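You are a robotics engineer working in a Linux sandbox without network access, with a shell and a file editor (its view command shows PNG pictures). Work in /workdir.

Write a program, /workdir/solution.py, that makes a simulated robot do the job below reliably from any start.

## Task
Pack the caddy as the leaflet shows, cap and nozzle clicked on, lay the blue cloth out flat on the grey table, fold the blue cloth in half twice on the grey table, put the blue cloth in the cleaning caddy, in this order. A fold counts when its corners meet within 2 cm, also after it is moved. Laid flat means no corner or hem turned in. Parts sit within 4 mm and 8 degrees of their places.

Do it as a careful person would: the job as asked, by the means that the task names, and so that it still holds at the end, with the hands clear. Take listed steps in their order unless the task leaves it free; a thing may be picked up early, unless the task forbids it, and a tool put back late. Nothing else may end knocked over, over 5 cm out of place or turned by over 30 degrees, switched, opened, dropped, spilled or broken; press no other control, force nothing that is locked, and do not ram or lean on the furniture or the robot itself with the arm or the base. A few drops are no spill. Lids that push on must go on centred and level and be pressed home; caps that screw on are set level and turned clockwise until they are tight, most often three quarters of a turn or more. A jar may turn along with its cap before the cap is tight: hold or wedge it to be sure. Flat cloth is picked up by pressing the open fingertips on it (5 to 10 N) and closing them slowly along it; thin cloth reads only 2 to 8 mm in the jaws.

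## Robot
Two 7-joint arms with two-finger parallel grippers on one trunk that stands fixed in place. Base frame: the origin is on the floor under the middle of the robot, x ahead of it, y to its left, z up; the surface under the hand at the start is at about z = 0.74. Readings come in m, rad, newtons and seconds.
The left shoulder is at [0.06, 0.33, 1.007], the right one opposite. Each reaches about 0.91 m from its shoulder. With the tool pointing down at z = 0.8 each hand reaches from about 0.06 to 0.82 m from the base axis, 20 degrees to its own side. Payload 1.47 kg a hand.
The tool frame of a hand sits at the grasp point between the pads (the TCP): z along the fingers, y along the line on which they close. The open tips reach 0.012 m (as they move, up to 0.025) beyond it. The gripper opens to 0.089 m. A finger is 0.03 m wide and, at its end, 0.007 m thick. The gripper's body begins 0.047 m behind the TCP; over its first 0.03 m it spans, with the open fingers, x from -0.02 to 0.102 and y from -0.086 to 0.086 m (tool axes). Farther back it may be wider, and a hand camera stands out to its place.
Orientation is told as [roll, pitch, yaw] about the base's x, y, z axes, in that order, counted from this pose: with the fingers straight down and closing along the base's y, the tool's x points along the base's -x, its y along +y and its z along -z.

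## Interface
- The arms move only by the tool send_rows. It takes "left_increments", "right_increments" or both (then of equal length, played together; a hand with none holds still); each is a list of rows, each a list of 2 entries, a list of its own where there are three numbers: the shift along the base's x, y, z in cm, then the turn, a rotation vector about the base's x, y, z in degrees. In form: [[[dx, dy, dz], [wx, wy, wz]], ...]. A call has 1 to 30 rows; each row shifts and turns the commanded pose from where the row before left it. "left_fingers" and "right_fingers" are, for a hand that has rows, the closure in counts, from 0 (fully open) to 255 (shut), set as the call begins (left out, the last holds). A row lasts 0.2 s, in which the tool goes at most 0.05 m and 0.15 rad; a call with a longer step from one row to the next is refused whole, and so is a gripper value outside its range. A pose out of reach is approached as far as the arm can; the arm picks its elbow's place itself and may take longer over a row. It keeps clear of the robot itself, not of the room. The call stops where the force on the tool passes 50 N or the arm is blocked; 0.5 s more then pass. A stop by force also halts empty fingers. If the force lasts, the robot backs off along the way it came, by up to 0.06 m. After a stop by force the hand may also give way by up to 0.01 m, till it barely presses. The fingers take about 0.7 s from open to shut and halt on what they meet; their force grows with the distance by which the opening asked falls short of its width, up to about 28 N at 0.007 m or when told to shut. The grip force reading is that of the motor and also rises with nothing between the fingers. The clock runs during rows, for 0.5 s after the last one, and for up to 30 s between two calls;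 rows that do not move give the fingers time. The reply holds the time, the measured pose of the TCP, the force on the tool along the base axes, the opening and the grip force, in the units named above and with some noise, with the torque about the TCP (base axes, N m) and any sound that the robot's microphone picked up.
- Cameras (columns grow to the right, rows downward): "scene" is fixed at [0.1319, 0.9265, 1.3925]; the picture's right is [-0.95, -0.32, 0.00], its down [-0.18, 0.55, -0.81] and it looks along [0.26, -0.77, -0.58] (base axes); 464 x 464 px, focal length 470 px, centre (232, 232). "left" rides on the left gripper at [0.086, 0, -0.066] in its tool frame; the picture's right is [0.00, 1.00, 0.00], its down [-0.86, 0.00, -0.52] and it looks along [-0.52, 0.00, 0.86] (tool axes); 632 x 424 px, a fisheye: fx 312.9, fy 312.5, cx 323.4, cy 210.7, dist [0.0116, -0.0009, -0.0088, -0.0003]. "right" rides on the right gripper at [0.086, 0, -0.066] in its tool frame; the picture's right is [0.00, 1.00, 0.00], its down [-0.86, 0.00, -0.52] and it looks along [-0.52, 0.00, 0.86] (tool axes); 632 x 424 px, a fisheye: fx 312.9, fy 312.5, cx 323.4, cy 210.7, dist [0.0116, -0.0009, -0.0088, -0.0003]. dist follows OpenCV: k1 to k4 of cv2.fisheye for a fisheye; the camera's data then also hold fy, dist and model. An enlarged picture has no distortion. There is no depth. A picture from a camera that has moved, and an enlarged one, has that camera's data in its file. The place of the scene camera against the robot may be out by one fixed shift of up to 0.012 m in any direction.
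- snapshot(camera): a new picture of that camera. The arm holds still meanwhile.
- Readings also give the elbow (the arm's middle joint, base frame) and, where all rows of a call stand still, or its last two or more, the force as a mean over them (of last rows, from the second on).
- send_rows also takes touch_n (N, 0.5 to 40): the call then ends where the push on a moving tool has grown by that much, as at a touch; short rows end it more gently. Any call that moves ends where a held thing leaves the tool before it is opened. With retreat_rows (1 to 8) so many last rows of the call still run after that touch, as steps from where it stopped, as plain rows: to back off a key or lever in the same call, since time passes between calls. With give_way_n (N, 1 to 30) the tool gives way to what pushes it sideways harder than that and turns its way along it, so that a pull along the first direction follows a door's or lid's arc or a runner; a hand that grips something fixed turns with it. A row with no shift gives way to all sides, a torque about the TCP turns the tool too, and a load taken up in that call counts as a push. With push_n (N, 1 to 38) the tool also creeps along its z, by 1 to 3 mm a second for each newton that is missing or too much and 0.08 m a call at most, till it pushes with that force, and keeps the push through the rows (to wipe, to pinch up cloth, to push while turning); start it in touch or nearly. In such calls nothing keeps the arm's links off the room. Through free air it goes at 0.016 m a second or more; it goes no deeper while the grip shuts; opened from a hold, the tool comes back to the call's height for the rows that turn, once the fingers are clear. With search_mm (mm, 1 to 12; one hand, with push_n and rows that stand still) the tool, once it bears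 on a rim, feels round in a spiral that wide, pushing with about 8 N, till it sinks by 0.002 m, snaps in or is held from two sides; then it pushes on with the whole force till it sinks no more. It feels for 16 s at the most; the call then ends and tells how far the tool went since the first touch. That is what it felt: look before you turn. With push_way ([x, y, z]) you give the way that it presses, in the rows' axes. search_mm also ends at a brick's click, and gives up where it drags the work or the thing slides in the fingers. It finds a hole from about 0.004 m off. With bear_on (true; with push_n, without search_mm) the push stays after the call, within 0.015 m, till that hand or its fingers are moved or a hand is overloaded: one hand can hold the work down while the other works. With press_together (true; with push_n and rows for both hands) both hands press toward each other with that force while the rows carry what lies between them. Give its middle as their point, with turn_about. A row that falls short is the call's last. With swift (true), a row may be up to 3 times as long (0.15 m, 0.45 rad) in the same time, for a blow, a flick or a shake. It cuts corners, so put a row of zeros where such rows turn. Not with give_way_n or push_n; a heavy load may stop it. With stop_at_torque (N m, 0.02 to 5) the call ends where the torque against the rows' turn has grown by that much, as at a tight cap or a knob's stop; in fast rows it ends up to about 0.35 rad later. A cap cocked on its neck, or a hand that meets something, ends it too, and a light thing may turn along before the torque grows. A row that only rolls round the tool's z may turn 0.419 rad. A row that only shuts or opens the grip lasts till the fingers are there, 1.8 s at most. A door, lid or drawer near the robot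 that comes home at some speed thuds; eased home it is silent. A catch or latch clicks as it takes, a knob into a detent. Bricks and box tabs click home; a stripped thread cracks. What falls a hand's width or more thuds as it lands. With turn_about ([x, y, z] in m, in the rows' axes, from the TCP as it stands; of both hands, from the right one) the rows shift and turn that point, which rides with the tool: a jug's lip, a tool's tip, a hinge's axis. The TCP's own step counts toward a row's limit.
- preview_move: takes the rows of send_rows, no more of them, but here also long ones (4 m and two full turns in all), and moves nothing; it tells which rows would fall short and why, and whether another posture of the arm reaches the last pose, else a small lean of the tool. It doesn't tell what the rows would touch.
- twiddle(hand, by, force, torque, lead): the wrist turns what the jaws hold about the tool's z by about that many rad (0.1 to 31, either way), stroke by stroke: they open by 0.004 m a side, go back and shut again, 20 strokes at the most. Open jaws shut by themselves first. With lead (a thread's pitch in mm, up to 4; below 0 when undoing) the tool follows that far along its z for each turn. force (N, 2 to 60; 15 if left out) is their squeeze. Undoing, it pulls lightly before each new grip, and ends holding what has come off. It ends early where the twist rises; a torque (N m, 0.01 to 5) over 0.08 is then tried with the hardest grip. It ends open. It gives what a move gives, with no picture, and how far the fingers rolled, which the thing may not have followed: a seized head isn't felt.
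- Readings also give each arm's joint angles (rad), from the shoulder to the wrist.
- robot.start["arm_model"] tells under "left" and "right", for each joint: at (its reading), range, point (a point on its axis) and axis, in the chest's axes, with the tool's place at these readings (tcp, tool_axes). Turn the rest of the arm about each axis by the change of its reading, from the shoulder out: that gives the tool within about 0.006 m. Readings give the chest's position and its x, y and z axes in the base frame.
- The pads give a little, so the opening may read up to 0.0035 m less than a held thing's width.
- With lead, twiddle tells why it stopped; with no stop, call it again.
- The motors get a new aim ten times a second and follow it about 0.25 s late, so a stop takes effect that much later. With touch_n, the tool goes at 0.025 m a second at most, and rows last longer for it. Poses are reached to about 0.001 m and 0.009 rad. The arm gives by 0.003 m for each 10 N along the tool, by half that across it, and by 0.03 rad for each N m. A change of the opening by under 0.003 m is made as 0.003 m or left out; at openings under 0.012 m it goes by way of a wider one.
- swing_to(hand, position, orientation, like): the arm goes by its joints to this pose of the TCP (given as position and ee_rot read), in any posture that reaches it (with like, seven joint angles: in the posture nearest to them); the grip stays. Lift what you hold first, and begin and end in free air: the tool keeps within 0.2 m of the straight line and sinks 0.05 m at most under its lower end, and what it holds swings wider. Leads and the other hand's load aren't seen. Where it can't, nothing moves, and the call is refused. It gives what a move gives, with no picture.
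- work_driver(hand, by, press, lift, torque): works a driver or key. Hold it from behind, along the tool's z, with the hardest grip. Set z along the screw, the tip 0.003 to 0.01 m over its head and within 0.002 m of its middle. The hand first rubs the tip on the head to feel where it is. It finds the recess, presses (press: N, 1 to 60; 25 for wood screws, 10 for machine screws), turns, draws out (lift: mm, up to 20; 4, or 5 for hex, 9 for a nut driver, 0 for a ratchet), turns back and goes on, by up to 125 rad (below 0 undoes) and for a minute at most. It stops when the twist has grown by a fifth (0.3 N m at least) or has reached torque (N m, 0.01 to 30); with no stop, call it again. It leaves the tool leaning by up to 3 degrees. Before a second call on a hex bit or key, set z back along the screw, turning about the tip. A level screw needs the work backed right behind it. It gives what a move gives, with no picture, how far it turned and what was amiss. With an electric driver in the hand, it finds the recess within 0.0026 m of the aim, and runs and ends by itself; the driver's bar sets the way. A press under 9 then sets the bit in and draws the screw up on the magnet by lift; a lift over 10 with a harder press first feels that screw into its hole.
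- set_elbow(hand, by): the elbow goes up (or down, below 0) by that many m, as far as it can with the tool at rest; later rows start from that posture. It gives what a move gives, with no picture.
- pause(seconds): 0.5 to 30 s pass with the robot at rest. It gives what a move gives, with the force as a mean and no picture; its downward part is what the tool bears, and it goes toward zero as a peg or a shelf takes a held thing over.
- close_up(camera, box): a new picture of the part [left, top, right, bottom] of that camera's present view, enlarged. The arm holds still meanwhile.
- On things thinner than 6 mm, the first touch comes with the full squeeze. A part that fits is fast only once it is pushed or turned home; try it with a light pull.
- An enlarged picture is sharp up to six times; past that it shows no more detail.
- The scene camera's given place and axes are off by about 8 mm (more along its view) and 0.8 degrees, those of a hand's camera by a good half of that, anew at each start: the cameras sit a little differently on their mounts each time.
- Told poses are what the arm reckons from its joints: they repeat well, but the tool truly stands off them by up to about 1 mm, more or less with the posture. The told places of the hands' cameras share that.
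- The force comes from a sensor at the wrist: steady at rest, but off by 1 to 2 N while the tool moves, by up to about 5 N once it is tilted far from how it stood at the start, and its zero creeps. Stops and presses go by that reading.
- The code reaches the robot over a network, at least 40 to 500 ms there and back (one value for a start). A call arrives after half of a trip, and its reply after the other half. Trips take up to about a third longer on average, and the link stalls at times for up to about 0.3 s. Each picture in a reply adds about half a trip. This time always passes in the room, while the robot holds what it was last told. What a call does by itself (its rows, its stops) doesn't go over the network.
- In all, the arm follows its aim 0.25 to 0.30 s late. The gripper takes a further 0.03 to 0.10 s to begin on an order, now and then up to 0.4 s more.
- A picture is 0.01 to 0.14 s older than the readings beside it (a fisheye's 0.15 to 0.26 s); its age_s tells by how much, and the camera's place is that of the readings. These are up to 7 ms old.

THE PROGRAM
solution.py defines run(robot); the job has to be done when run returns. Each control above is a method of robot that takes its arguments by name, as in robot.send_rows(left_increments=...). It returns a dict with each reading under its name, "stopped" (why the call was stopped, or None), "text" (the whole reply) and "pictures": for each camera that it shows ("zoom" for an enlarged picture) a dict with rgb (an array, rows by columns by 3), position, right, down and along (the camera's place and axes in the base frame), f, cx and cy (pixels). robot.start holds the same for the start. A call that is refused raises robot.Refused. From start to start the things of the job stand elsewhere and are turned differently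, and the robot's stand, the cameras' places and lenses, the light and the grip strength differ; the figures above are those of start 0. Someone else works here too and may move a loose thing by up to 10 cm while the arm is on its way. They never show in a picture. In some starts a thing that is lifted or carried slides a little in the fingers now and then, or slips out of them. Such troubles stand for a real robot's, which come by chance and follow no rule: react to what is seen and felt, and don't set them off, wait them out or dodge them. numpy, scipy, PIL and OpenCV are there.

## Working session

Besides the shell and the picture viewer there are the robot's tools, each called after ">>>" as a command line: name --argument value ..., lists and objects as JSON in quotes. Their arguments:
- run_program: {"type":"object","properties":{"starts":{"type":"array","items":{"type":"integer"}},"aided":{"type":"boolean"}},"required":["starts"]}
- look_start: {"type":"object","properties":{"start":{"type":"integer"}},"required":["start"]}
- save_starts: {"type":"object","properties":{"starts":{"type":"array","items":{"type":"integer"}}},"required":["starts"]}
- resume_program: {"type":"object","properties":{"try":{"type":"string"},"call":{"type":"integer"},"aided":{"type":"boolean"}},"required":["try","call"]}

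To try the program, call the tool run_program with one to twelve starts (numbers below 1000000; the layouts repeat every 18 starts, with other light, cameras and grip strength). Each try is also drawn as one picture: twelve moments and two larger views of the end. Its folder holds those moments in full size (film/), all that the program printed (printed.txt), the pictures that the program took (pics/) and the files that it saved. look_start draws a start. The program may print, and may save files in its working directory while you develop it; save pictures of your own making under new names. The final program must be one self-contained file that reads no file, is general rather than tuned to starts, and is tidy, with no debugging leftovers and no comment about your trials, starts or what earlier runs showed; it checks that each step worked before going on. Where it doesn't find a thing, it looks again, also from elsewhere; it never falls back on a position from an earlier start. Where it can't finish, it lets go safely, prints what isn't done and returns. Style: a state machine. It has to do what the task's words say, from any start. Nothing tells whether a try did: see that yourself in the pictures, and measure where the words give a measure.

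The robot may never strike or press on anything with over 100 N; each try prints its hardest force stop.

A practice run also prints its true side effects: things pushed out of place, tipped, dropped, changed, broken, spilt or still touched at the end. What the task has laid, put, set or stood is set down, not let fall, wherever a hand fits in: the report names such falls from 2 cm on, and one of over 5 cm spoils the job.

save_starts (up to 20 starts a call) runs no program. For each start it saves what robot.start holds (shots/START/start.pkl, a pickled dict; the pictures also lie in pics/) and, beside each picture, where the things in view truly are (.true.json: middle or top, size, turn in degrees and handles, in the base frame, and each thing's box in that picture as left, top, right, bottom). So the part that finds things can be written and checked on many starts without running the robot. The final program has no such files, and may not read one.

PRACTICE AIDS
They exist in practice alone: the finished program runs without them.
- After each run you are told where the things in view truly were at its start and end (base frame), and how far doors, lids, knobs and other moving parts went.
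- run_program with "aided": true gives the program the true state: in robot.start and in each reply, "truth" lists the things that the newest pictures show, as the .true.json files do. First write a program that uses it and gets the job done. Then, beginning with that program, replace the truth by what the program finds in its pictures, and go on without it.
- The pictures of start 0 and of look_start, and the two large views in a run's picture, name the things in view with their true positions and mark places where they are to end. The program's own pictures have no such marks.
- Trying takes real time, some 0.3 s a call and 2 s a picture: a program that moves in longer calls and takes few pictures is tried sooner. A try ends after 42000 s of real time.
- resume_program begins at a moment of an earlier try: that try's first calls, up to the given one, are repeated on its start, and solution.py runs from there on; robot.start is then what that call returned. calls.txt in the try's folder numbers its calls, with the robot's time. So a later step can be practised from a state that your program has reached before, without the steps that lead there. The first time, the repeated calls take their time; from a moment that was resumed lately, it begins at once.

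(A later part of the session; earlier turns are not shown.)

```bash
cd /workdir; cat src/c_parts.py
```

```text
# ---------------------------------------------------------------- the parts

class Part:
    """A round part: its profile as (height, radius, colour up to the next ring) in mm, how it can rest, the image
    in which its edges show best, the score that a true fit reaches, and how closely its edges follow the profile."""

    def __init__(self, name, profile, tilts, edge_image, fair_fit=0.42, finest=0.0009):
        self.name, self.tilts, self.edge_image = name, np.radians(tilts), edge_image
        self.fair_fit, self.finest = fair_fit, finest
        self.heights, self.radii = np.array([ring[:2] for ring in profile]).T / 1000
        self.colours = [ring[2] for ring in profile[:-1]]
        self.edged = [colour not in (None, "white") for colour in self.colours]
        self.length, self.radius = self.heights.max(), self.radii.max()

    def radius_at(self, height):
        return float(np.interp(height, self.heights[1:-1], self.radii[1:-1]))

    def rise(self, axis):
        """The height of its middle over its lowest point."""
        heights = (self.heights - self.length / 2) * axis[2] - self.radii * np.linalg.norm(axis[:2])
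        return float(-heights.min())


def redness(view, inside):
    return view.rgb @ np.float32([0.5, -1, 0.5])


def greenness(view, inside):
    return -redness(view, inside)


def blackness(view, inside):
    """Falls from a black part to whatever is beside it, but no further from its shadow to the lit table."""
    light = view.rgb.max(2)
    own = np.median(light[inside]) if inside.any() else 0.3
    return -0.6 * np.log(np.clip(light, 0.05, 1.6 * own + 0.03))


def lack_of_blue(view, inside):
    return -view.rgb[..., 2]


SPRAY = Part("spray", [(0, 0, "green"), (0, 16, "green"), (2, 18, "green"), (37, 18, "white"), (70.5, 18.3, "green"),
                       (77, 18.3, "green"), (83, 13.5, "green"), (83, 11, "white"), (94.5, 11, "white"),
                       (94.5, 6.8, "white"), (107, 6.8, "white"), (107, 0, None)], (0, 90), greenness)
BLOWER = Part("blower", [(0, 0, "red"), (0, 17.3, "red"), (2.5, 20.3, "red"), (28, 20.3, "red"), (40, 25.2, "red"),
                         (60, 25.2, "red"), (66, 22.5, "red"), (82, 9.4, "red"), (85, 9.4, "red"), (85, 3.8, None),
                         (95, 3.8, None), (95, 0, None)], (0, 82.6), redness)
CAP = Part("cap", [(0, 0, "green"), (0, 13.85, "green"), (28.3, 13.85, "green"), (30, 12.4, "green"), (30, 0, None)],
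           (0, 90, 180), greenness)
NOZZLE = Part("nozzle", [(0, 0, "dark"), (0, 7.15, "dark"), (15, 7.15, "dark"), (45.8, 2, "dark"), (45.8, 0, None)],
              (100, 0), blackness, 0.55)
BRUSH = Part("brush", [(0, 0, None), (0, 8, None), (15, 8, "yellow"), (66, 8, None), (83, 8, "dark"),
                       (106, 12.1, "dark"), (114, 5.6, "dark"), (114, 0, None)], (0, 88), lack_of_blue, 0.55, 0.002)
PARTS = (SPRAY, BRUSH, BLOWER, CAP, NOZZLE)


@dataclass
class Placed:
    """A part at a place: its middle, the direction of its top, and how well the picture bore that out."""
    part: Part
    centre: np.ndarray
    axis: np.ndarray
    score: float = 1.0

    def at(self, height):
        return self.centre + np.multiply.outer(np.asarray(height) - self.part.length / 2, self.axis)

    @property
    def tilt(self):
        return angle(self.axis, UP)

    def rings(self, count=20):
        first = unit(np.cross(self.axis, [0.13, 0.57, 0.81]))
        turns = np.arange(count)[:, None] * 2 * np.pi / count
        spokes = np.cos(turns) * first + np.sin(turns) * np.cross(self.axis, first)
        return self.at(self.part.heights)[:, None] + self.part.radii[:, None, None] * spokes

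    def moved(self, shift, rotation=np.eye(3)):
        return Placed(self.part, self.centre + shift, rotation @ self.axis, self.score)

    def stencil(self, eye, to_pixels, shape):
        """The number of the profile's section that shows in each pixel, from 1; 0 beside the part."""
        rings = np.int32(np.clip(to_pixels(self.rings()), -2000, 2000) * 16)
        heights = self.part.heights
        level = (eye - self.at(0)) @ self.axis
        image = np.zeros(shape, np.uint8)
        for i in np.argsort(-np.abs((heights[1:] + heights[:-1]) / 2 - level)):
            cv2.fillConvexPoly(image, cv2.convexHull(rings[i:i + 2].reshape(-1, 2)), int(i) + 1, shift=4)
        return image

    def cover(self, view):
        return self.stencil(view.origin, view.pixels, view.rgb.shape[:2]) > 0

    def outline(self, view, floor=0.0, hidden=False):
        """Points and normals of the coloured sections' silhouette, as far as it shows above that height."""
        h, r = self.part.heights, self.part.radii
        level = (view.origin - self.at(0)) @ self.axis
        away = view.origin - self.at(level)
        facing, distance = unit(away), np.linalg.norm(away)
        faces = unit(np.c_[np.diff(h), -np.diff(r)])
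        found = []
        for i, edged in enumerate(self.part.edged):
            count = int(np.hypot((h[i + 1] - h[i]) * distance / np.hypot(distance, level - h[i]), r[i + 1] - r[i]) / 0.002)
            for s in (np.arange(count) + 0.5) / max(count, 1) if edged and faces[i, 0] > 0.1 else ():
                height, radius = h[i] + s * (h[i + 1] - h[i]), r[i] + s * (r[i + 1] - r[i])
                cosine = faces[i] @ (radius, height - level) / (faces[i, 0] * distance)
                if abs(cosine) < 1:
                    found += [(height, radius, side * np.arccos(cosine), *faces[i]) for side in (1, -1)]
            for phi in np.arange(0.5, int(3000 * r[i])) * 2 * np.pi / max(int(3000 * r[i]), 1) if i else ():
                sight = np.array([distance * np.cos(phi) - r[i], level - h[i]])
                if edged and self.part.edged[i - 1] and (faces[i - 1] @ sight) * (faces[i] @ sight) < 0:
                    normal = np.array([sight[1], -sight[0]])
                    found.append((h[i], r[i], phi, *(normal * np.sign(normal @ (faces[i - 1] + faces[i])))))
        height, radius, phi, outwards, upwards = np.array(found).T
        spokes = np.outer(np.cos(phi), facing) + np.outer(np.sin(phi), np.cross(self.axis, facing))
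        points = self.at(height) + radius[:, None] * spokes
        normals = unit(outwards[:, None] * spokes + np.outer(upwards, self.axis))
        free = view.sample(self.cover(view) | view.fingers | hidden, points + 2.5 * view.grain(self.centre) * normals) < 0.5
        return points[free & (points[:, 2] > floor)], normals[free & (points[:, 2] > floor)]


def resting(part, tilt, azimuth, support, view, point):
    """The part at rest in that way, with its middle on the line of sight to the point."""
    axis = np.cos(tilt) * UP + np.sin(tilt) * heading(azimuth)
    ray = point - view.origin
    return Placed(part, view.origin + ray * (support + part.rise(axis) - view.origin[2]) / ray[2], axis)


def ways_to_rest(part, supports):
    for tilt in part.tilts:
        yield from product((tilt,), np.arange(24) * np.pi / 12 if 0 < tilt < 3 else (0.0,), supports)


def match_shapes(part, view, evidence, seed, supports):
    """Every way for the part to rest near that point, scored by how it covers its colours; best first."""
    cell, sight = part.length / 32, unit(seed - view.origin)
    across = unit(np.cross(sight, view.axes[1]))
    plane = np.array([across, np.cross(sight, across)])

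    def to_cells(points):
        rays = points - view.origin
        return rays @ plane.T / (rays @ sight)[..., None] * np.linalg.norm(seed - view.origin) / cell + 32

    grid = seed + (np.dstack(np.meshgrid(np.arange(101), np.arange(101))) - 50) * cell @ plane
    unseen = np.nan_to_num(view.sample(view.fingers | (~view.on_table & (part is NOZZLE)), grid), nan=1.0)
    seen = {colour: np.nan_to_num(view.sample(image, grid)) for colour, image in evidence.items()}
    matches = []
    for tilt, azimuth, support in ways_to_rest(part, supports):
        sections = resting(part, tilt, azimuth, support, view, seed).stencil(view.origin, to_cells, (65, 65))
        around = cv2.dilate(np.uint8(sections > 0), np.ones((9, 9))) > 0
        score, area = 0.0, 1.0
        for colour in evidence:
            inside = np.array([False] + [own == colour for own in part.colours])[sections]
            score += cv2.matchTemplate(seen[colour], np.float32(inside * 2.0 - around), cv2.TM_CCORR)
            score += cv2.matchTemplate(unseen, np.float32(inside * 0.25), cv2.TM_CCORR)
            area += inside.sum()
        _, best, _, (column, row) = cv2.minMaxLoc(score, np.uint8(around[50:13:-1, 50:13:-1]))
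        placed = resting(part, tilt, azimuth, support, view, grid[row + 32, column + 32])
        matches.append(replace(placed, score=best / area))
    return sorted(matches, key=lambda placed: -placed.score)


def in_work_area(point):
    """On the table, and short of the leaflet and the basket."""
    x, y = point[:2]
    return NEAR_EDGE - 0.03 < x < (FAR_EDGE if y > -0.2 else 0.69) and abs(y) < 0.72


def spot(part, view, room, near=None):
    """Rough places of the part in a picture, each as its list of matches."""
    taken = view.fingers | room.hides(view, but=part)
    evidence = {colour: view.coloured(colour) & ~taken for colour in dict.fromkeys(part.colours[::-1]) if colour}
    width = max(1, int(min(0.25 * part.radius, 0.003) / view.grain(view.on_level(view.size / 2, TABLE))))
    seeds = []
    for colour in (colour for colour in evidence if colour != "white"):
        solid = cv2.morphologyEx(np.uint8(evidence[colour]), cv2.MORPH_OPEN, np.ones((width, width)))
        _, _, stats, middles = cv2.connectedComponentsWithStats(solid)
        for pixels, middle in zip(stats[1:, cv2.CC_STAT_AREA], middles[1:]):
            for height in (0.02, 0.09) if part is SPRAY or part is BRUSH and colour == "dark" else (0.02,):
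                seed = view.on_level(middle, TABLE + height)
                share = pixels * view.grain(seed) ** 2 / (part.radius * min(part.length, 4 * part.radius))
                close = near is None or np.linalg.norm((seed - near)[:2]) < 0.14
                if close and 0.15 < share < 6 and in_work_area(seed):
                    seeds.append((abs(np.log(share / 1.3)) + (colour == "dark"), seed))
    seeds = [seed for _, seed in sorted(seeds, key=lambda pair: pair[0])[:8]]
    places = [match_shapes(part, view, evidence, seed, room.supports(seed, 0.05)) for seed in seeds]
    places = [[placed for placed in matches if in_work_area(placed.centre) and room.bears(placed, 0.012)]
              for matches in places]
    return [matches for matches in places if matches and matches[0].score > 0.3]


def merit(placed):
    """A rough match's score, made up for what the parts of several colours lose by them."""
    return placed.score * (1.65 if placed.part in (SPRAY, BRUSH) else 1.0)


def sightings(parts, view, room, near=None):
    """Rough places of these parts, the likeliest first; none overlaps a better one of its own part, or another's best."""
    kept, claims = [], []
    for matches in sorted((m for part in parts for m in spot(part, view, room, near)), key=lambda m: -merit(m[0])):
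        part, cover = matches[0].part, matches[0].cover(view)
        if all((cover & claim).sum() < 0.35 * min(cover.sum(), claim.sum()) for claim, only in claims if only in (None, part)):
            claims.append((cover, part if any(known[0].part is part for known in kept) else None))
            kept.append(matches)
    return kept


def ruled_out(placed, view, seen):
    """Whether the close view that shows the seen part has no room for that other one, or shows its place bare."""
    spine, other_spine = (p.at(np.linspace(0.15, 0.85, 9) * p.part.length) for p in (placed, seen))
    if np.linalg.norm(spine[:, None] - other_spine, axis=-1).min() < 0.6 * (placed.part.radius + seen.part.radius):
        return True
    shown = view.sample(view.fingers | seen.cover(view), spine) < 0.5
    own = np.any([view.coloured(colour) for colour in set(placed.part.colours) - {None}], axis=0)
    width = int(0.016 / view.grain(placed.centre))
    return shown.all() and not (view.sample(cv2.dilate(np.uint8(own), np.ones((width, width))), spine) > 0.5).any()


def settle(placed, view, plane=np.eye(3), step=0.0):
    """Slides and turns a roughly placed part in a plane, to where most of its outline meets some edge."""
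    points, normals = placed.outline(view)
    if len(points) < 12:
        return placed
    image, every = placed.part.edge_image(view, placed.cover(view)), len(points) // 45 + 1
    step = max(view.grain(placed.centre), placed.part.length / 100, step)
    shifts = step * np.array(list(product(range(-9, 10), repeat=2))) @ plane[:2]
    best = (0.0, placed)
    for yaw in np.radians(range(-14, 15, 2)) if abs(placed.axis @ plane[2]) < 0.9 else (0.0,):
        R = turn(yaw * plane[2])
        tried = placed.centre + (points[::every] - placed.centre) @ R.T + shifts[:, None]
        across = 0.8 * step * normals[::every] @ R.T
        fall = np.nan_to_num(view.sample(image, tried - across) - view.sample(image, tried + across))
        scores = np.sqrt(np.clip(np.maximum(fall, -0.5 * fall), 0, 0.15)).mean(1)
        if scores.max() > best[0]:
            best = (scores.max(), placed.moved(shifts[scores.argmax()], R))
    return best[1]


def fit_outline(start, view, shifts, turns, farthest=0.004, **shown):
    """Moves a placed part onto its edges. The priors hold it to its start: each row is a direction over its spread."""
    placed, image = start, start.part.edge_image(view, start.cover(view))
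    for reach in np.geomspace(farthest, start.part.finest, 5 if farthest > 0.002 else 3):
        reach = max(reach, 2.5 * view.grain(start.centre))
        points, normals = placed.outline(view, **shown)
        if len(points) < 12:
            return replace(start, score=0.0)
        leans = np.cross(placed.axis, turns)
        prior_rows = np.r_[np.c_[shifts, 0 * shifts], np.c_[0 * leans, leans], np.eye(6) * np.repeat([30, 1], 3)]
        prior_misses = np.r_[shifts @ (start.centre - placed.centre), turns @ (start.axis - placed.axis), [0] * 6]
        equations = edge_equations(view, image, points, normals, placed.centre, reach, 0.03)
        step, met = robust_solution(*equations, reach / 6, prior_rows, prior_misses)
        placed = replace(placed.moved(step[:3], turn(step[3:])), score=met)
    return placed


def fit_resting(start, view):
    level = np.eye(3)[:2] if abs(start.axis[2]) > 0.99 else UP[None]
    return fit_outline(settle(start, view), view, UP[None] / 0.0002, level / 0.004, start.part.length / 40)


def by_edges(expected, view):
    """Rough matches close to where the part is expected, found by its edges where light or shadow blurs its colours."""
    colour = expected.part.colours[2]
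    own = np.array([False] + [section == colour for section in expected.part.colours])
    axes = (expected.axis, expected.axis * [-1, -1, 1]) if abs(expected.axis[2]) < 0.5 else (expected.axis,)
    matches = [settle(replace(expected, axis=axis, score=0.45), view, step=0.0015) for axis in axes]
    covers = [own[placed.stencil(view.origin, view.pixels, view.rgb.shape[:2])] for placed in matches]
    return [placed for placed, cover in zip(matches, covers) if view.coloured(colour)[cover].sum() > 0.35 * cover.sum()]


def shows_shoulder(bottle, view):
    """Whether the picture has the bottle's colour where its shoulder should be."""
    ring = bottle.at(0.076) + 0.85 * bottle.part.radius_at(0.076) * SPOKES
    return np.mean(view.sample(view.coloured(bottle.part.colours[0]), ring) > 0.5) > 0.25


def wrong_way_round(cap, view):
    """Whether the picture has the cap's hollow end, with its deeper and uneven green, where the closed one should be,
    or the reverse. Ends that are seen edge on tell nothing."""
    facing = unit(view.origin - cap.centre) @ cap.axis
    spokes = unit(cap.rings(48)[1] - cap.at(0))
    end = view.sample(view.rgb, cap.at(CAP.length * (facing > 0)) + np.linspace(0.001, 0.008, 6)[:, None, None] * spokes)
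    whole = view.rgb[cap.cover(view) & view.coloured("green")]
    if abs(facing) < 0.25 or len(whole) < 50 or np.isnan(end).any():
        return False
    deeper = np.percentile(end[..., 0] / end[..., 1], 30) < 0.73 * np.percentile(whole[:, 0] / whole[:, 1], 70)
    uneven = np.percentile(end[..., 1], 70) > 1.35 * np.percentile(end[..., 1], 20)
    return (deeper or uneven) == (facing > 0)


def propped_up(placed, view, room):
    """A lying part with its top end lifted on to the board, if that is where the end appears."""
    part = placed.part
    heights = np.array([[TABLE + part.radii[1]], [BOARD_TOP + part.radii[-2]]])
    foot, tip = view.on_level(view.pixels(placed.at([0, part.length])), heights)
    floors = look_up(room.floors(), np.array([foot, tip]))
    if abs(placed.axis[2]) > 0.3 or not np.allclose(floors, [TABLE, BOARD_TOP]):
        return replace(placed, score=0.0)
    return fit_resting(Placed(part, (foot + tip) / 2, unit(tip - foot)), view)


def askew_in(hole, part, view):
    """The part with its foot in that hole, sunk or stuck, leaning the way that best covers its colours in the picture."""
    colours = sorted(set(part.colours) - {None})
    kinds = np.array([0] + [0 if own is None else 1 + colours.index(own) for own in part.colours])
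    seen = np.select([view.coloured(colour) for colour in colours], 1 + np.arange(len(colours)))[::2, ::2]

    def agreement(placed):
        shown = kinds[placed.stencil(view.origin, lambda points: view.pixels(points) / 2, seen.shape)] * ~view.fingers[::2, ::2]
        return 3 * (seen[shown > 0] == shown[shown > 0]).sum() - (shown > 0).sum()

    axes = [unit([x, y, 1]) for x, y in product(np.linspace(-0.4, 0.4, 21), repeat=2) if np.hypot(x, y) < 0.41]
    fits = []
    for foot in (HOLE_FLOOR + 0.001, hole[2] - 0.006):
        leans = (Placed(part, at_height(hole, foot) + (part.length / 2 - np.array([0.005, 0.005, 0])) * axis, axis) for axis in axes)
        fits.append(fit_outline(max(leans, key=agreement), view, np.eye(3) / 0.002, np.eye(3) / 0.05))
    sunk, stuck = fits
    return stuck if stuck.score > sunk.score + 0.15 else sunk


def pin_down(matches, view, room):
    """The exact place of a part from its rough matches."""
    kinds = {}
    for placed in matches:
        forward = placed.axis[:2] @ matches[0].axis[:2] >= 0
        kinds.setdefault((round(placed.tilt, 2), round(placed.centre[2], 3), forward), placed)
    fits = [fit_resting(placed, view) for placed in kinds.values() if placed.score > matches[0].score - 0.35]
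    best = max(fits, key=lambda placed: placed.score + 0.3 * room.bears(placed, 0.003))
    propped = propped_up(best, view, room)
    if propped.score > max(best.score - 0.03, 0.4):
        return propped
    if best.score < 0.45:
        loose = fit_outline(best, view, UP[None] / 0.01, np.eye(3) / 0.3)
        best = replace(loose, score=loose.score - 0.15) if loose.score > best.score + 0.2 else best
    if best.part is CAP and wrong_way_round(best, view):
        best = replace(fit_resting(replace(best, axis=-best.axis), view), score=best.score)
    return best


# ---------------------------------------------------------------- the caddy and the board

class Slab:
    """A flat wooden thing, in its own frame: its outline, its pockets, its round holes and its pegs."""

    def __init__(self, top, colour, outline, pockets=(), holes=(), pegs=()):
        self.top, self.colour, self.outline = top, colour, self.corners(*outline)
        self.pockets, self.holes, self.pegs = [self.corners(*pocket) for pocket in pockets], holes, pegs
        points, outward = [], []
        for corners, way in [(self.outline, 1)] + [(pocket, -1) for pocket in self.pockets]:
            for a, b in zip(corners, np.roll(corners, -1, 0)):
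                shares = np.linspace(0.05, 0.95, int(np.linalg.norm(b - a) / 0.012) + 4)
                points += list(a + shares[:, None] * (b - a))
                outward += [way * unit(np.cross(b - a, UP))] * len(shares)
        for x, y, radius in holes if pockets else ():
            points += list([x, y, 0] + radius * SPOKES)
            outward += list(-SPOKES)
        self.edge_points, self.edge_outward = np.array(points), np.array(outward)

    @staticmethod
    def corners(left, near, right, far):
        return np.array([[left, near, 0], [right, near, 0], [right, far, 0], [left, far, 0]])


SPOKES = np.array([heading(a) for a in np.arange(20) * np.pi / 10])
HOLES = {SPRAY: (-0.085, 0.118, 0.0195), BRUSH: (0.0, 0.118, 0.0091), BLOWER: (0.085, 0.118, 0.0215)}
CADDY = Slab(CADDY_TOP, "tan", (-0.123, -0.155, 0.123, 0.155), [(-0.118, -0.15, 0.118, 0.078)], HOLES.values())
BOARD = Slab(BOARD_TOP, "wood", (-0.04, -0.16, 0.04, 0.16), holes=[(0, 0, 0.009)], pegs=[(0, 0.06, 0), (0, -0.06, 0)])


@dataclass
class Laid:
    """A slab on the table, by the middle of its top and its turn, and how well the picture bore that out."""
    slab: Slab
    centre: np.ndarray
    yaw: float
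    score: float = 1.0

    def place(self, own):
        return self.centre + np.asarray(own, float) @ turn(self.yaw * UP).T

    def own(self, point):
        return (np.asarray(point, float) - self.centre) @ turn(self.yaw * UP)


def wood_image(view):
    return view.rgb @ np.float32([0.8, 0.4, -0.5])


def spot_slab(slab, view, room):
    """A slab's rough place: its edges are tried at every turn round the patch that best fills its outline."""
    cell = 0.004
    grid = np.dstack([*np.meshgrid(np.arange(0.0, 1.0, cell), np.arange(-0.95, 0.75, cell)), np.zeros((425, 250))])
    grid += slab.top * UP
    wood = np.nan_to_num(view.sample(view.coloured(slab.colour) & ~view.fingers, grid))
    for laid in (laid for known, laid in room.slabs.items() if known is not slab):
        wood[(np.abs(laid.own(grid)) < laid.slab.outline[2] + 0.01)[..., :2].all(-1)] = 0
    filled = 0.0
    for yaw in np.arange(18) * np.pi / 18:
        corners = Laid(slab, np.zeros(3), yaw).place(slab.outline)[:, :2] / cell + 55
        inside = cv2.fillConvexPoly(np.zeros((111, 111), np.float32), np.int32(corners), 1)
        filled = np.maximum(filled, cv2.filter2D(wood, -1, 2 * inside - cv2.dilate(inside, np.ones((19, 19)))))
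    filled[(grid[..., 0] < NEAR_EDGE) | (grid[..., 0] > FAR_EDGE) | (np.abs(grid[..., 1]) > 0.62)] = 0
    image = view.sample(wood_image(view), grid)
    slopes = [np.clip(np.nan_to_num(cv2.Sobel(image, cv2.CV_32F, *order)), -0.8, 0.8) for order in ((1, 0), (0, 1))]
    shifts = np.array(list(product(range(-11, 12), repeat=2)))
    best = Laid(slab, grid[0, 0], 0.0, 0.0)
    while best.score < 0.5 and filled.max() > 0.1 * inside.sum():
        seed = grid[np.unravel_index(filled.argmax(), filled.shape)]
        filled[np.linalg.norm(grid - seed, axis=-1) < 0.2] = 0
        for yaw in np.arange(180) * np.pi / 90:
            cells = np.rint((Laid(slab, seed, yaw).place(slab.edge_points) - grid[0, 0])[:, :2] / cell).astype(int)
            columns, rows = np.clip(cells + shifts[:, None], 0, np.array(image.shape[::-1]) - 1).transpose(2, 0, 1)
            normals = slab.edge_outward @ turn(yaw * UP).T
            scores = -(slopes[0][rows, columns] * normals[:, 0] + slopes[1][rows, columns] * normals[:, 1]).mean(1)
            if scores.max() > best.score:
                best = Laid(slab, seed + np.r_[shifts[scores.argmax()] * cell, 0], yaw, scores.max())
    return best


def fit_slab(laid, view, hidden):
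    """Moves a slab onto its edges; the score is the share of those in view that are met."""
    slab, image = laid.slab, wood_image(view)
    for reach in (0.005, 0.004, 0.0025, 0.0015, 0.001):
        reach = max(reach, 2 * view.grain(laid.centre))
        shown = view.sample(hidden | view.fingers, laid.place(slab.edge_points)) < 0.5
        if shown.sum() < 12:
            return replace(laid, score=0.0)
        points, outward = laid.place(slab.edge_points[shown]), slab.edge_outward[shown] @ turn(laid.yaw * UP).T
        normals = across_view(view, points, np.cross(UP, outward), outward)
        rows, misses, trust = edge_equations(view, image, points, normals, laid.centre, reach, 0.03)
        spread = np.array([0.01, 0.01, 0.0003, 0.05])
        step, met = robust_solution(rows[:, [0, 1, 2, 5]], misses, trust, reach / 5, np.diag(1 / spread),
                                    np.array([0, 0, slab.top - laid.centre[2], 0]) / spread)
        laid = Laid(slab, laid.centre + step[:3], laid.yaw + step[3], met)
    return laid
```

```bash
cd /workdir; cat src/d_room.py src/e_plan.py
```

```text
# ---------------------------------------------------------------- what stands in the way

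CELL = 0.0025
GRID = np.dstack([*np.meshgrid(np.arange(440) * CELL - 0.1, np.arange(760) * CELL - 1.0), np.full((760, 440), TABLE)])


def to_cells(points):
    return (np.asarray(points)[..., :2] - GRID[0, 0, :2]) / CELL


def look_up(image, points):
    cells = np.clip(np.rint(to_cells(points)), 0, np.array(image.shape[::-1]) - 1).astype(int)
    return image[cells[..., 1], cells[..., 0]]


def paint(image, points, value):
    cv2.fillConvexPoly(image, cv2.convexHull(np.int32(16 * to_cells(points).reshape(-1, 2))), float(value), shift=4)
    return image


def widened(image, margin):
    width = 2 * round(margin / CELL) + 1
    shape = cv2.MORPH_ELLIPSE if width < 20 else cv2.MORPH_RECT
    return cv2.dilate(image, cv2.getStructuringElement(shape, (width, width)) if width > 3 else np.ones((3, 3)))


class Room:
    """What stands on the table, as far as it has been seen, and how high it reaches."""

    def __init__(self, shoulders):
        self.slabs, self.parts, self.packed = {}, {}, set()
        self.cloth, self.cloth_top = np.zeros(GRID.shape[:2], bool), TABLE + 0.075
        x, y = GRID[..., 0], GRID[..., 1]
        basket, desk = 0.1 * ((x > 0.69) & (y < -0.2)), 0.2 * ((x > 0.6) & (y < -0.7))
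        robot = 0.33 * ((x < 0.03) & (np.abs(y) < 0.4))
        self.fixed = np.float32(TABLE + np.max([basket, desk, robot], axis=0))
        for shoulder in shoulders:
            paint(self.fixed, shoulder + 0.07 * SPOKES, 0.92)

    def lay(self, laid):
        """Notes a slab's new place; the packed parts go along with the caddy."""
        old = self.slabs.get(laid.slab)
        for part in self.packed if laid.slab is CADDY else ():
            placed = self.parts[part]
            shift = laid.place(old.own(placed.centre)) - placed.centre
            self.parts[part] = placed.moved(shift * [1, 1, 0], turn((laid.yaw - old.yaw) * UP))
        self.slabs[laid.slab] = laid

    def doubt(self, placed):
        """How much it counts against a sighting that it is far from where the part was last seen, or from the board."""
        known = self.parts.get(placed.part, self.slabs.get(BOARD))
        return 0.0 if known is None else 0.6 * min(np.linalg.norm((placed.centre - known.centre)[:2]), 0.4) ** 1.5

    def floors(self):
        """The height of the table and of the wooden things on it."""
        image = np.full(GRID.shape[:2], TABLE, np.float32)
        for slab, laid in self.slabs.items():
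            paint(image, laid.place(slab.outline), slab.top)
            for hollow in slab.pockets + [[x, y, 0] + radius * SPOKES for x, y, radius in slab.holes]:
                paint(image, laid.place(hollow), HOLE_FLOOR)
        return image

    def supports(self, point, radius):
        """The heights that a part near that point may rest at."""
        around = point + radius * np.linspace(0, 1, 7)[:, None, None] * SPOKES
        heights = {round(float(height), 3) for height in np.unique(look_up(self.floors(), around))}
        return sorted(heights | (set(np.arange(TABLE + 0.01, self.cloth_top, 0.02)) if self.on_cloth(point) else set()))

    def on_cloth(self, point):
        return look_up(self.cloth, point + 0.03 * SPOKES).mean() > 0.45

    def bears(self, placed, within):
        """Whether there is something at the right height under the part's weight."""
        foot = placed.centre[2] - placed.part.rise(placed.axis)
        weight = placed.at(placed.part.length * (0.35 if placed.part is NOZZLE else 0.5))
        if placed.part is BRUSH and placed.axis[2] > 0.9 and abs(foot - HOLE_FLOOR) > 0.003:
            return False
        return self.on_cloth(weight) or bool((np.abs(np.array(self.supports(weight, within)) - foot) < 0.003).any())

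    def heights(self, but=(), leaflet_from=0.74, with_cloth=True):
        leaflet = TABLE + np.clip(1.4 * (GRID[..., 0] - leaflet_from), 0, 0.3) * (GRID[..., 1] < 0.27)
        inward = CELL * cv2.distanceTransform(np.uint8(self.cloth), cv2.DIST_L2, 5)
        cloth = np.minimum(TABLE + 0.004 * self.cloth + 1.5 * inward, self.cloth_top if with_cloth else TABLE)
        image = np.float32(np.max([self.floors(), self.fixed, leaflet, cloth], axis=0))
        for slab, laid in self.slabs.items():
            if slab.pegs:
                paint(image, min(laid.place(slab.pegs), key=lambda peg: peg[0]) + 0.004 * SPOKES, slab.top + 0.009)
        for rings in (placed.rings() for part, placed in self.parts.items() if part not in but):
            for pair in zip(rings, rings[1:]):
                image = np.maximum(image, paint(np.zeros_like(image), np.array(pair), np.max(pair, axis=(0, 1))[2]))
        return image

    def hides(self, view, but=None):
        """Where the packed parts stand in a picture."""
        covers = [self.parts[part].cover(view) for part in self.packed if part is not but]
        width = 2 * round(0.002 / view.grain(view.on_level(view.size / 2, TABLE))) + 1
        return cv2.dilate(np.uint8(np.any(covers + [0 * view.fingers], axis=0)), np.ones((width, width))) > 0

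    def see_cloth(self, view):
        level = GRID + 0.015 * UP
        shown = view.sample(view.fingers, level) < 0.5
        blue = np.uint8(view.sample(view.coloured("blue") & view.on_table, level) > 0.5)
        self.cloth[shown] = cv2.morphologyEx(blue, cv2.MORPH_OPEN, np.ones((3, 3)))[shown] > 0


def box_points(xs, ys, zs, spacing):
    return np.array(list(product(*(np.linspace(a, b, int(abs(b - a) / spacing) + 2) for a, b in (xs, ys, zs)))))


def hand_shape(narrow, wide):
    """Points on the fingers and on the rest of the hand, in the tool frame, over a range of openings."""
    tip, inner, outer = tip_length(narrow), narrow / 2, wide / 2
    fingers = box_points((-0.015, 0.015), (inner, outer + 0.0075), (tip - 0.04, tip), 0.009)
    rest = np.r_[box_points((-0.02, 0.02), (outer, outer + 0.042), (-0.075, tip - 0.046), 0.02),
                 box_points((-0.02, 0.102), (0.0, 0.025), (-0.09, -0.047), 0.024),
                 box_points((-0.038, 0.038), (0.0, 0.05), (-0.15, -0.08), 0.026),
                 box_points((-0.042, 0.042), (0.0, 0.04), (-0.29, -0.17), 0.03)]
    return tuple(np.r_[points, points * [1, -1, 1]] for points in (fingers, rest))


class Obstacles:
    """Heights round the table, widened by several margins, and how far a hand keeps above them."""

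    def __init__(self, heights):
        self.maps = {margin: widened(heights, margin) for margin in (0.0025, 0.008, 0.02, 0.045)}

    def above(self, points, margin):
        return (points[..., 2] - look_up(self.maps[margin], points)).min(-1)

    def clearance(self, p, R, points, margin):
        """For each pose, the least height over the obstacles of points that ride with the tool."""
        return self.above(p[:, None] + points @ R.transpose(0, 2, 1), margin)

    def arm_clearance(self, arm, q):
        """The least height over the obstacles of the forearm and of the wrist with its motors."""
        _, _, joints, axes = arm.forward(np.nan_to_num(q))
        wrist, across = joints[:, 5], 0.08 * axes[:, 5]
        ends = (joints[:, 3], wrist), (joints[:, 6] - 0.06 * axes[:, 6], wrist), (wrist - across, wrist + across)
        return self.above(np.concatenate([np.linspace(*pair, 4, axis=1) for pair in ends], axis=1), 0.045) - 0.055


# ---------------------------------------------------------------- how to carry a part

STAND_OFF = 0.065
ENTRY = {SPRAY: 0.024, BRUSH: 0.024, BLOWER: 0.024, CAP: 0.024, NOZZLE: 0.01}
BASES = {CAP: (SPRAY, 0.083), NOZZLE: (BLOWER, 0.085)}


class Grip:
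    """A way to hold a part: the angle of its top from the back of the hand towards the camera (degrees), the height
    on the part that lies between the pads, how far behind the tips and towards the camera that is (mm), and a cost."""

    def __init__(self, slant, height, depth, shift=0.0, cost=0.0):
        self.slant, self.cost = np.radians(slant), cost
        self.height, self.depth, self.shift = height / 1000, depth / 1000, shift / 1000

    def width(self, part):
        """The part's greatest width between the pads."""
        beyond = np.linspace(0, part.length, 50) - self.height
        behind = self.depth + beyond * np.cos(self.slant)
        between = (np.abs(self.shift + beyond * np.sin(self.slant)) < 0.015) & (behind > 0) & (behind < 0.038)
        return 2 * max(part.radius_at(self.height + by) for by in beyond[between])

    def poses(self, placed):
        """Tool poses all round the part that hold it so, with the jaws closing nearly level."""
        axis = placed.axis
        first = unit(np.cross(axis, UP if abs(axis[2]) < 0.95 else heading(0)))
        turns = np.arange(24)[:, None] * np.pi / 12
        y = np.cos(turns) * first + np.sin(turns) * np.cross(axis, first)
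        x = np.sin(self.slant) * axis + np.cos(self.slant) * np.cross(axis, y)
        R = np.dstack([x, y, np.cross(x, y)])
        R = R[(np.abs(y[:, 2]) < 0.3) & (R[:, 2, 2] < 0.2) & (x[:, 2] > -0.8)]
        return placed.at(self.height) - R @ [self.shift, 0, tip_length(self.width(placed.part)) - self.depth], R


GRIPS = {
    SPRAY: [Grip(0, 66, 11), Grip(40, 60, 15), Grip(70, 52, 11), Grip(90, 50, 15), Grip(-90, 50, 15)],
    BLOWER: [Grip(0, 50, 12), Grip(40, 50, 15), Grip(65, 50, 16), Grip(82.6, 50, 18), Grip(-82.6, 50, 18)],
    BRUSH: [Grip(38, 54, 12), Grip(50, 58, 14), Grip(65, 58, 14), Grip(72, 60, 4.5, cost=0.5), Grip(88, 60, 8.5),
            Grip(-88, 60, 8.5)],
    CAP: [Grip(0, 19, 11), Grip(35, 20, 7, cost=0.2), Grip(75, 19, 8.5), Grip(90, 17, 12), Grip(-90, 15, 12),
          Grip(160, 12, 9, -5), Grip(-110, 14, 7, -3), Grip(180, 13, 13), Grip(90, 28, 12, cost=0.4),
          Grip(90, 2, 12, cost=0.4), Grip(-90, 28, 12, cost=0.4), Grip(-90, 2, 12, cost=0.4)],
    NOZZLE: [Grip(-45, 13, 4.6, -10.4), Grip(100, 12, 6.5), Grip(-100, 12, 6.5), Grip(0, 12, 8),
             Grip(100, 0, 8.5, cost=0.3), Grip(-100, 0, 8.5, cost=0.3), Grip(-60, 11, 5.9, -11.6, 0.2),
             Grip(100, 32, 3.2, cost=0.6), Grip(-100, 32, 3.2, cost=0.6)]}


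@dataclass
class Hold:
    """A hand at a part: its pose, its joints, how wide it can open there, and what speaks against it."""
    p: np.ndarray
    R: np.ndarray
    q: np.ndarray
    opening: float
    cost: float


@dataclass
class Transfer:
    """One trip of a part: to its seat, or to a free spot where the other hand or another grip takes over."""
    hand: str
    grip: Grip
    pick: Hold
    place: Hold
    target: Placed
    final: bool
    cost: float


def seat_of(part, room):
    """Where the part belongs."""
    if part in BASES:
        base, height = room.parts[BASES[part][0]], BASES[part][1]
        return Placed(part, base.at(height + part.length / 2), base.axis)
    hole = room.slabs[CADDY].place([*HOLES[part][:2], 0])
    return Placed(part, at_height(hole, HOLE_FLOOR + part.length / 2), UP)


def stand_off(p, R, rise=0.0):
    return p - STAND_OFF * R[..., 2] + rise * UP


class Planner:
    """Finds the cheapest chain of one or two trips that brings a part to its seat."""

    def __init__(self, body, room, part, failed=()):
        self.body, self.part, self.failed = body, part, failed
        self.heights = room.heights((part,), max(0.74, room.parts[part].centre[0] + 0.07))
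        self.obstacles = Obstacles(self.heights)
        self.at_seat = Obstacles(room.heights(but=(part, BASES[part][0]))) if part in BASES else self.obstacles
        self.seat = seat_of(part, room)
        self.seats = {(hand, grip): self.holds(hand, grip, [self.seat], self.at_seat, ENTRY[part])[0]
                      for hand, grip in product(HANDS, GRIPS[part])}

    def holds(self, hand, grip, places, obstacles, rise=0.0):
        """For each place of the part, the ways in which that hand can hold it there."""
        poses = [grip.poses(placed) for placed in places]
        owner = np.repeat(np.arange(len(places)), [len(p) for p, _ in poses])
        p, R = (np.concatenate(column) for column in zip(*poses))
        arm, width, found = self.body.arms[hand], grip.width(self.part), [[] for _ in places]
        (fingers, rest), (wide, wide_rest) = (hand_shape(width, width + extra) for extra in (0.009, 0.02))
        wrists, opposite = p - 0.25 * R[..., 2], self.body.arms[other(hand)].shoulder
        keep = ((np.linalg.norm(wrists - arm.shoulder, axis=1) < 0.73) & (np.hypot(*(wrists - opposite).T[:2]) > 0.25)
                & ((wrists[:, 0] > 0.17) | (np.abs(wrists[:, 1]) > 0.5)))
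        p, R, owner = p[keep], R[keep], owner[keep]
        short = np.maximum(-obstacles.clearance(p, R, fingers, 0.0025), 0) / np.maximum(-R[:, 2, 2], 0.01)
        p = p - (short + 0.001 * (short > 0))[:, None] * R[..., 2]
        keep = (short < 0.55 * grip.depth - 0.001) & (obstacles.clearance(p, R, rest, 0.008) > 0.004)
        p, R, owner, short = p[keep], R[keep], owner[keep], short[keep]
        q, back = arm.postures(p, R), stand_off(p, R, rise)
        slack = np.minimum(arm.slack(q), arm.slack(arm.postures(back, R)))
        height = np.minimum(obstacles.arm_clearance(arm, q), obstacles.clearance(p, R, wide_rest, 0.02) + 0.01)
        roomy = (obstacles.clearance(p, R, wide, 0.008) > -0.0005) & (obstacles.clearance(p, R, wide_rest, 0.008) > 0)
        cost = (3 * np.clip(0.3 - slack, 0, 1) + 15 * np.clip(0.04 - height, 0, 0.04) + 0.5 * ~roomy
                + 0.2 * np.arccos(np.clip(-R[:, 2, 2], -1, 1)) + 1.5 * np.abs(R[:, 2, 1])
                + 2.5 * np.clip(0.45 - q[:, 5], 0, 0.4) + 2 * short / grip.depth)
        for other_hand, place, turned in self.failed:
            alike = (np.linalg.norm(p - place, axis=1) < 0.03) & ((R * turned).sum((1, 2)) > 2.8)
            cost += 2.5 * alike * (other_hand == hand)
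        for i in np.flatnonzero((slack > 0.03) & (obstacles.arm_clearance(arm, q) > 0)):
            found[owner[i]].append(Hold(p[i], R[i], q[i], width + (0.02 if roomy[i] else 0.009), cost[i]))
        return found

    def trip(self, hand, grip, picks, places, target, extra=0.0):
        now = self.body.joints(hand)
        trips = [Transfer(hand, grip, pick, place, target, target is self.seat, extra + grip.cost + pick.cost
                          + place.cost + 0.04 * (np.abs(pick.q - now).sum() + np.abs(pick.q - place.q).sum()))
                 for pick, place in product(picks, places)]
        return min(trips, key=lambda trip: trip.cost, default=None)

    def free_spots(self):
        """A few well spread places on the bare table between the arms, with a cost for being hemmed in."""
        x, y = GRID[..., 0], GRID[..., 1]
        room = CELL * cv2.distanceTransform(np.uint8((self.heights < TABLE + 0.002) & (x > NEAR_EDGE)), cv2.DIST_L2, 5)
        merit = np.minimum(room, 0.1) - 0.15 * np.abs(y) - 0.2 * np.clip(x - 0.5, 0, 1)
        merit[(room < self.part.length / 2 + 0.015) | (x < NEAR_EDGE + 0.065) | (np.abs(y) > 0.3)] = -1
        spots = []
        while merit.max() > -1 and len(spots) < 10:
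            cell = np.unravel_index(merit.argmax(), merit.shape)
            spots.append((GRID[cell], 6 * max(0.0, 0.09 - room[cell])))
            merit[np.linalg.norm(GRID - GRID[cell], axis=-1) < 0.06] = -1
        return spots

    def stopovers(self):
        """Ways to leave the part on the table, each with the cost of getting it from there to its seat."""
        tilts = [tilt for tilt in self.part.tilts if tilt < 3 and (tilt > 1 or self.part.radius > 0.013)]
        axes = [np.cos(tilt) * UP + np.sin(tilt) * heading(azimuth)
                for tilt in tilts for azimuth in (np.arange(12) * np.pi / 6 if tilt else (0.0,))]
        pairs = list(product(self.free_spots(), axes))
        places = [Placed(self.part, spot + self.part.rise(axis) * UP, axis) for (spot, _), axis in pairs]
        costs = np.full(len(places), np.inf)
        for (hand, grip), seats in self.seats.items():
            for i, picks in enumerate(self.holds(hand, grip, places, self.obstacles) if seats and places else ()):
                best = [min(holds, key=lambda hold: hold.cost) for holds in (picks, seats) if holds]
                if picks:
                    onward = grip.cost + best[0].cost + best[1].cost + 0.04 * np.abs(best[0].q - best[1].q).sum()
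                    costs[i] = min(costs[i], 0.6 + onward + pairs[i][0][1])
        return [(placed, cost) for placed, cost in zip(places, costs) if cost < np.inf]

    def plan(self, placed, patience):
        """The next trip for the part; the less patience is left, the more a stopover counts against it."""
        picks = {key: self.holds(*key, [placed], self.obstacles)[0] for key in self.seats}
        trips = [self.trip(*key, picks[key], self.seats[key], self.seat) for key in self.seats]
        if min((trip.cost for trip in trips if trip), default=np.inf) > 1.0:
            stopovers = self.stopovers()
            for key in (key for key in self.seats if picks[key] and stopovers):
                holds = self.holds(*key, [target for target, _ in stopovers], self.obstacles)
                trips += [self.trip(*key, picks[key], places, target, cost + 2.0 * (1 - patience))
                          for places, (target, cost) in zip(holds, stopovers)]
        return min((trip for trip in trips if trip), key=lambda trip: trip.cost, default=None)

    def onward(self, trip, to_seat):
        """A new end for a trip whose part is in the hand already."""
        ends = [(self.seat, 0.0 if to_seat else 9.0, self.seats[trip.hand, trip.grip])]
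        stopovers = self.stopovers()
        if stopovers:
            holds = self.holds(trip.hand, trip.grip, [target for target, _ in stopovers], self.obstacles)
            ends += [(*stopover, places) for stopover, places in zip(stopovers, holds)]
        here = replace(trip.pick, q=self.body.joints(trip.hand))
        trips = [self.trip(trip.hand, trip.grip, [here], places, target, cost) for target, cost, places in ends]
        return min((trip for trip in trips if trip), key=lambda trip: trip.cost, default=None)
```

```bash
cd /workdir; cat > mkf.sh <<'EOF'
#!/bin/bash
cd /workdir; cat src/a_base.py src/b_sight.py src/c_parts.py src/d_room.py src/e_plan.py src/f_cloth.py src/g_pack.py src/h_fold.py src/i_run.py > solution.py; python3 -m py_compile solution.py
EOF
chmod +x mkf.sh; for f in src/[a-i]_*.py; do [ $f = src/a_old.py ] && continue; awk -v f=$f 'length>120{n++} length>128{print f":"NR": "length": "$0} END{print f, n+0 " over 120"}' $f; done
```

```text
src/a_base.py 3 over 120
src/b_sight.py 0 over 120
src/c_parts.py:318: 133:         leans = (Placed(part, at_height(hole, foot) + (part.length / 2 - np.array([0.005, 0.005, 0])) * axis, axis) for axis in axes)
src/c_parts.py 8 over 120
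src/d_room.py 0 over 120
src/e_plan.py 0 over 120
src/f_cloth.py:149: 129:         corner = self.corner_at(int(np.where(near, self.points @ expected.outward, -9).argmax()), 20, 60) if near.any() else None
src/f_cloth.py:150: 129:         fits = corner and np.linalg.norm(corner.point - expected.point) < within and abs(corner.edges[0] @ corner.edges[1]) < 0.3
src/f_cloth.py 18 over 120
src/g_pack.py 15 over 120
src/h_fold.py:5: 129: STEPS = ("pack the caddy", "lay the cloth out flat", "fold the cloth once", "fold the cloth twice", "put the cloth in the caddy")
src/h_fold.py:53: 133:             self.travel({"left": overhead(max(x, 0.32), y, 0.99 + radius, 20), "right": overhead(caddy[0], min(caddy[1], y - 0.33))},
src/h_fold.py:156: 130:         shifts = np.linspace(0, 0.085, 18)[:, None] * unit(SIDE[hand] * self.hem.line + 2 * (self.hem.middle - self.cloth_centre))
src/h_fold.py:190: 130:             self.go({hand: [(p + 0.06 * UP, R), (p + 0.03 * UP, R), (p + 0.008 * UP, R)] for hand, (p, R) in poses.items()}, 0.02)
src/h_fold.py:287: 130:         targets = [self.lower_corners[hand] + self.skew / 2 * (side * self.hem.out + self.hem.line) - side * INSET * self.hem.line
src/h_fold.py:315: 133:         self.go({hand: [(p + 0.07 * UP, R), (p + 0.012 * UP, R), (p + 0.003 * UP, R)] for hand, (p, R) in poses.items()}, 0.025, gap)
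src/h_fold.py:381: 137:             self.go({"right": [waiting((corner + short_of_edge(corner))[1])], "left": [(touch, R)]}, 0.012 if push[0] < -0.03 else 0.005)
src/h_fold.py:407: 136:         self.go({"left": [(left + [0.004, 0, 0.004], None), (at_height(left, 0.87), None), (at_height(left + [0, 0.1, 0], 0.95), None)],
src/h_fold.py:467: 143:         beyond = np.abs([caddy.own(point) - CADDY.pockets[0].mean(0) for point in outline.points[::10]]) - np.ptp(CADDY.pockets[0], axis=0) / 2
src/h_fold.py 25 over 120
src/i_run.py 0 over 120
```

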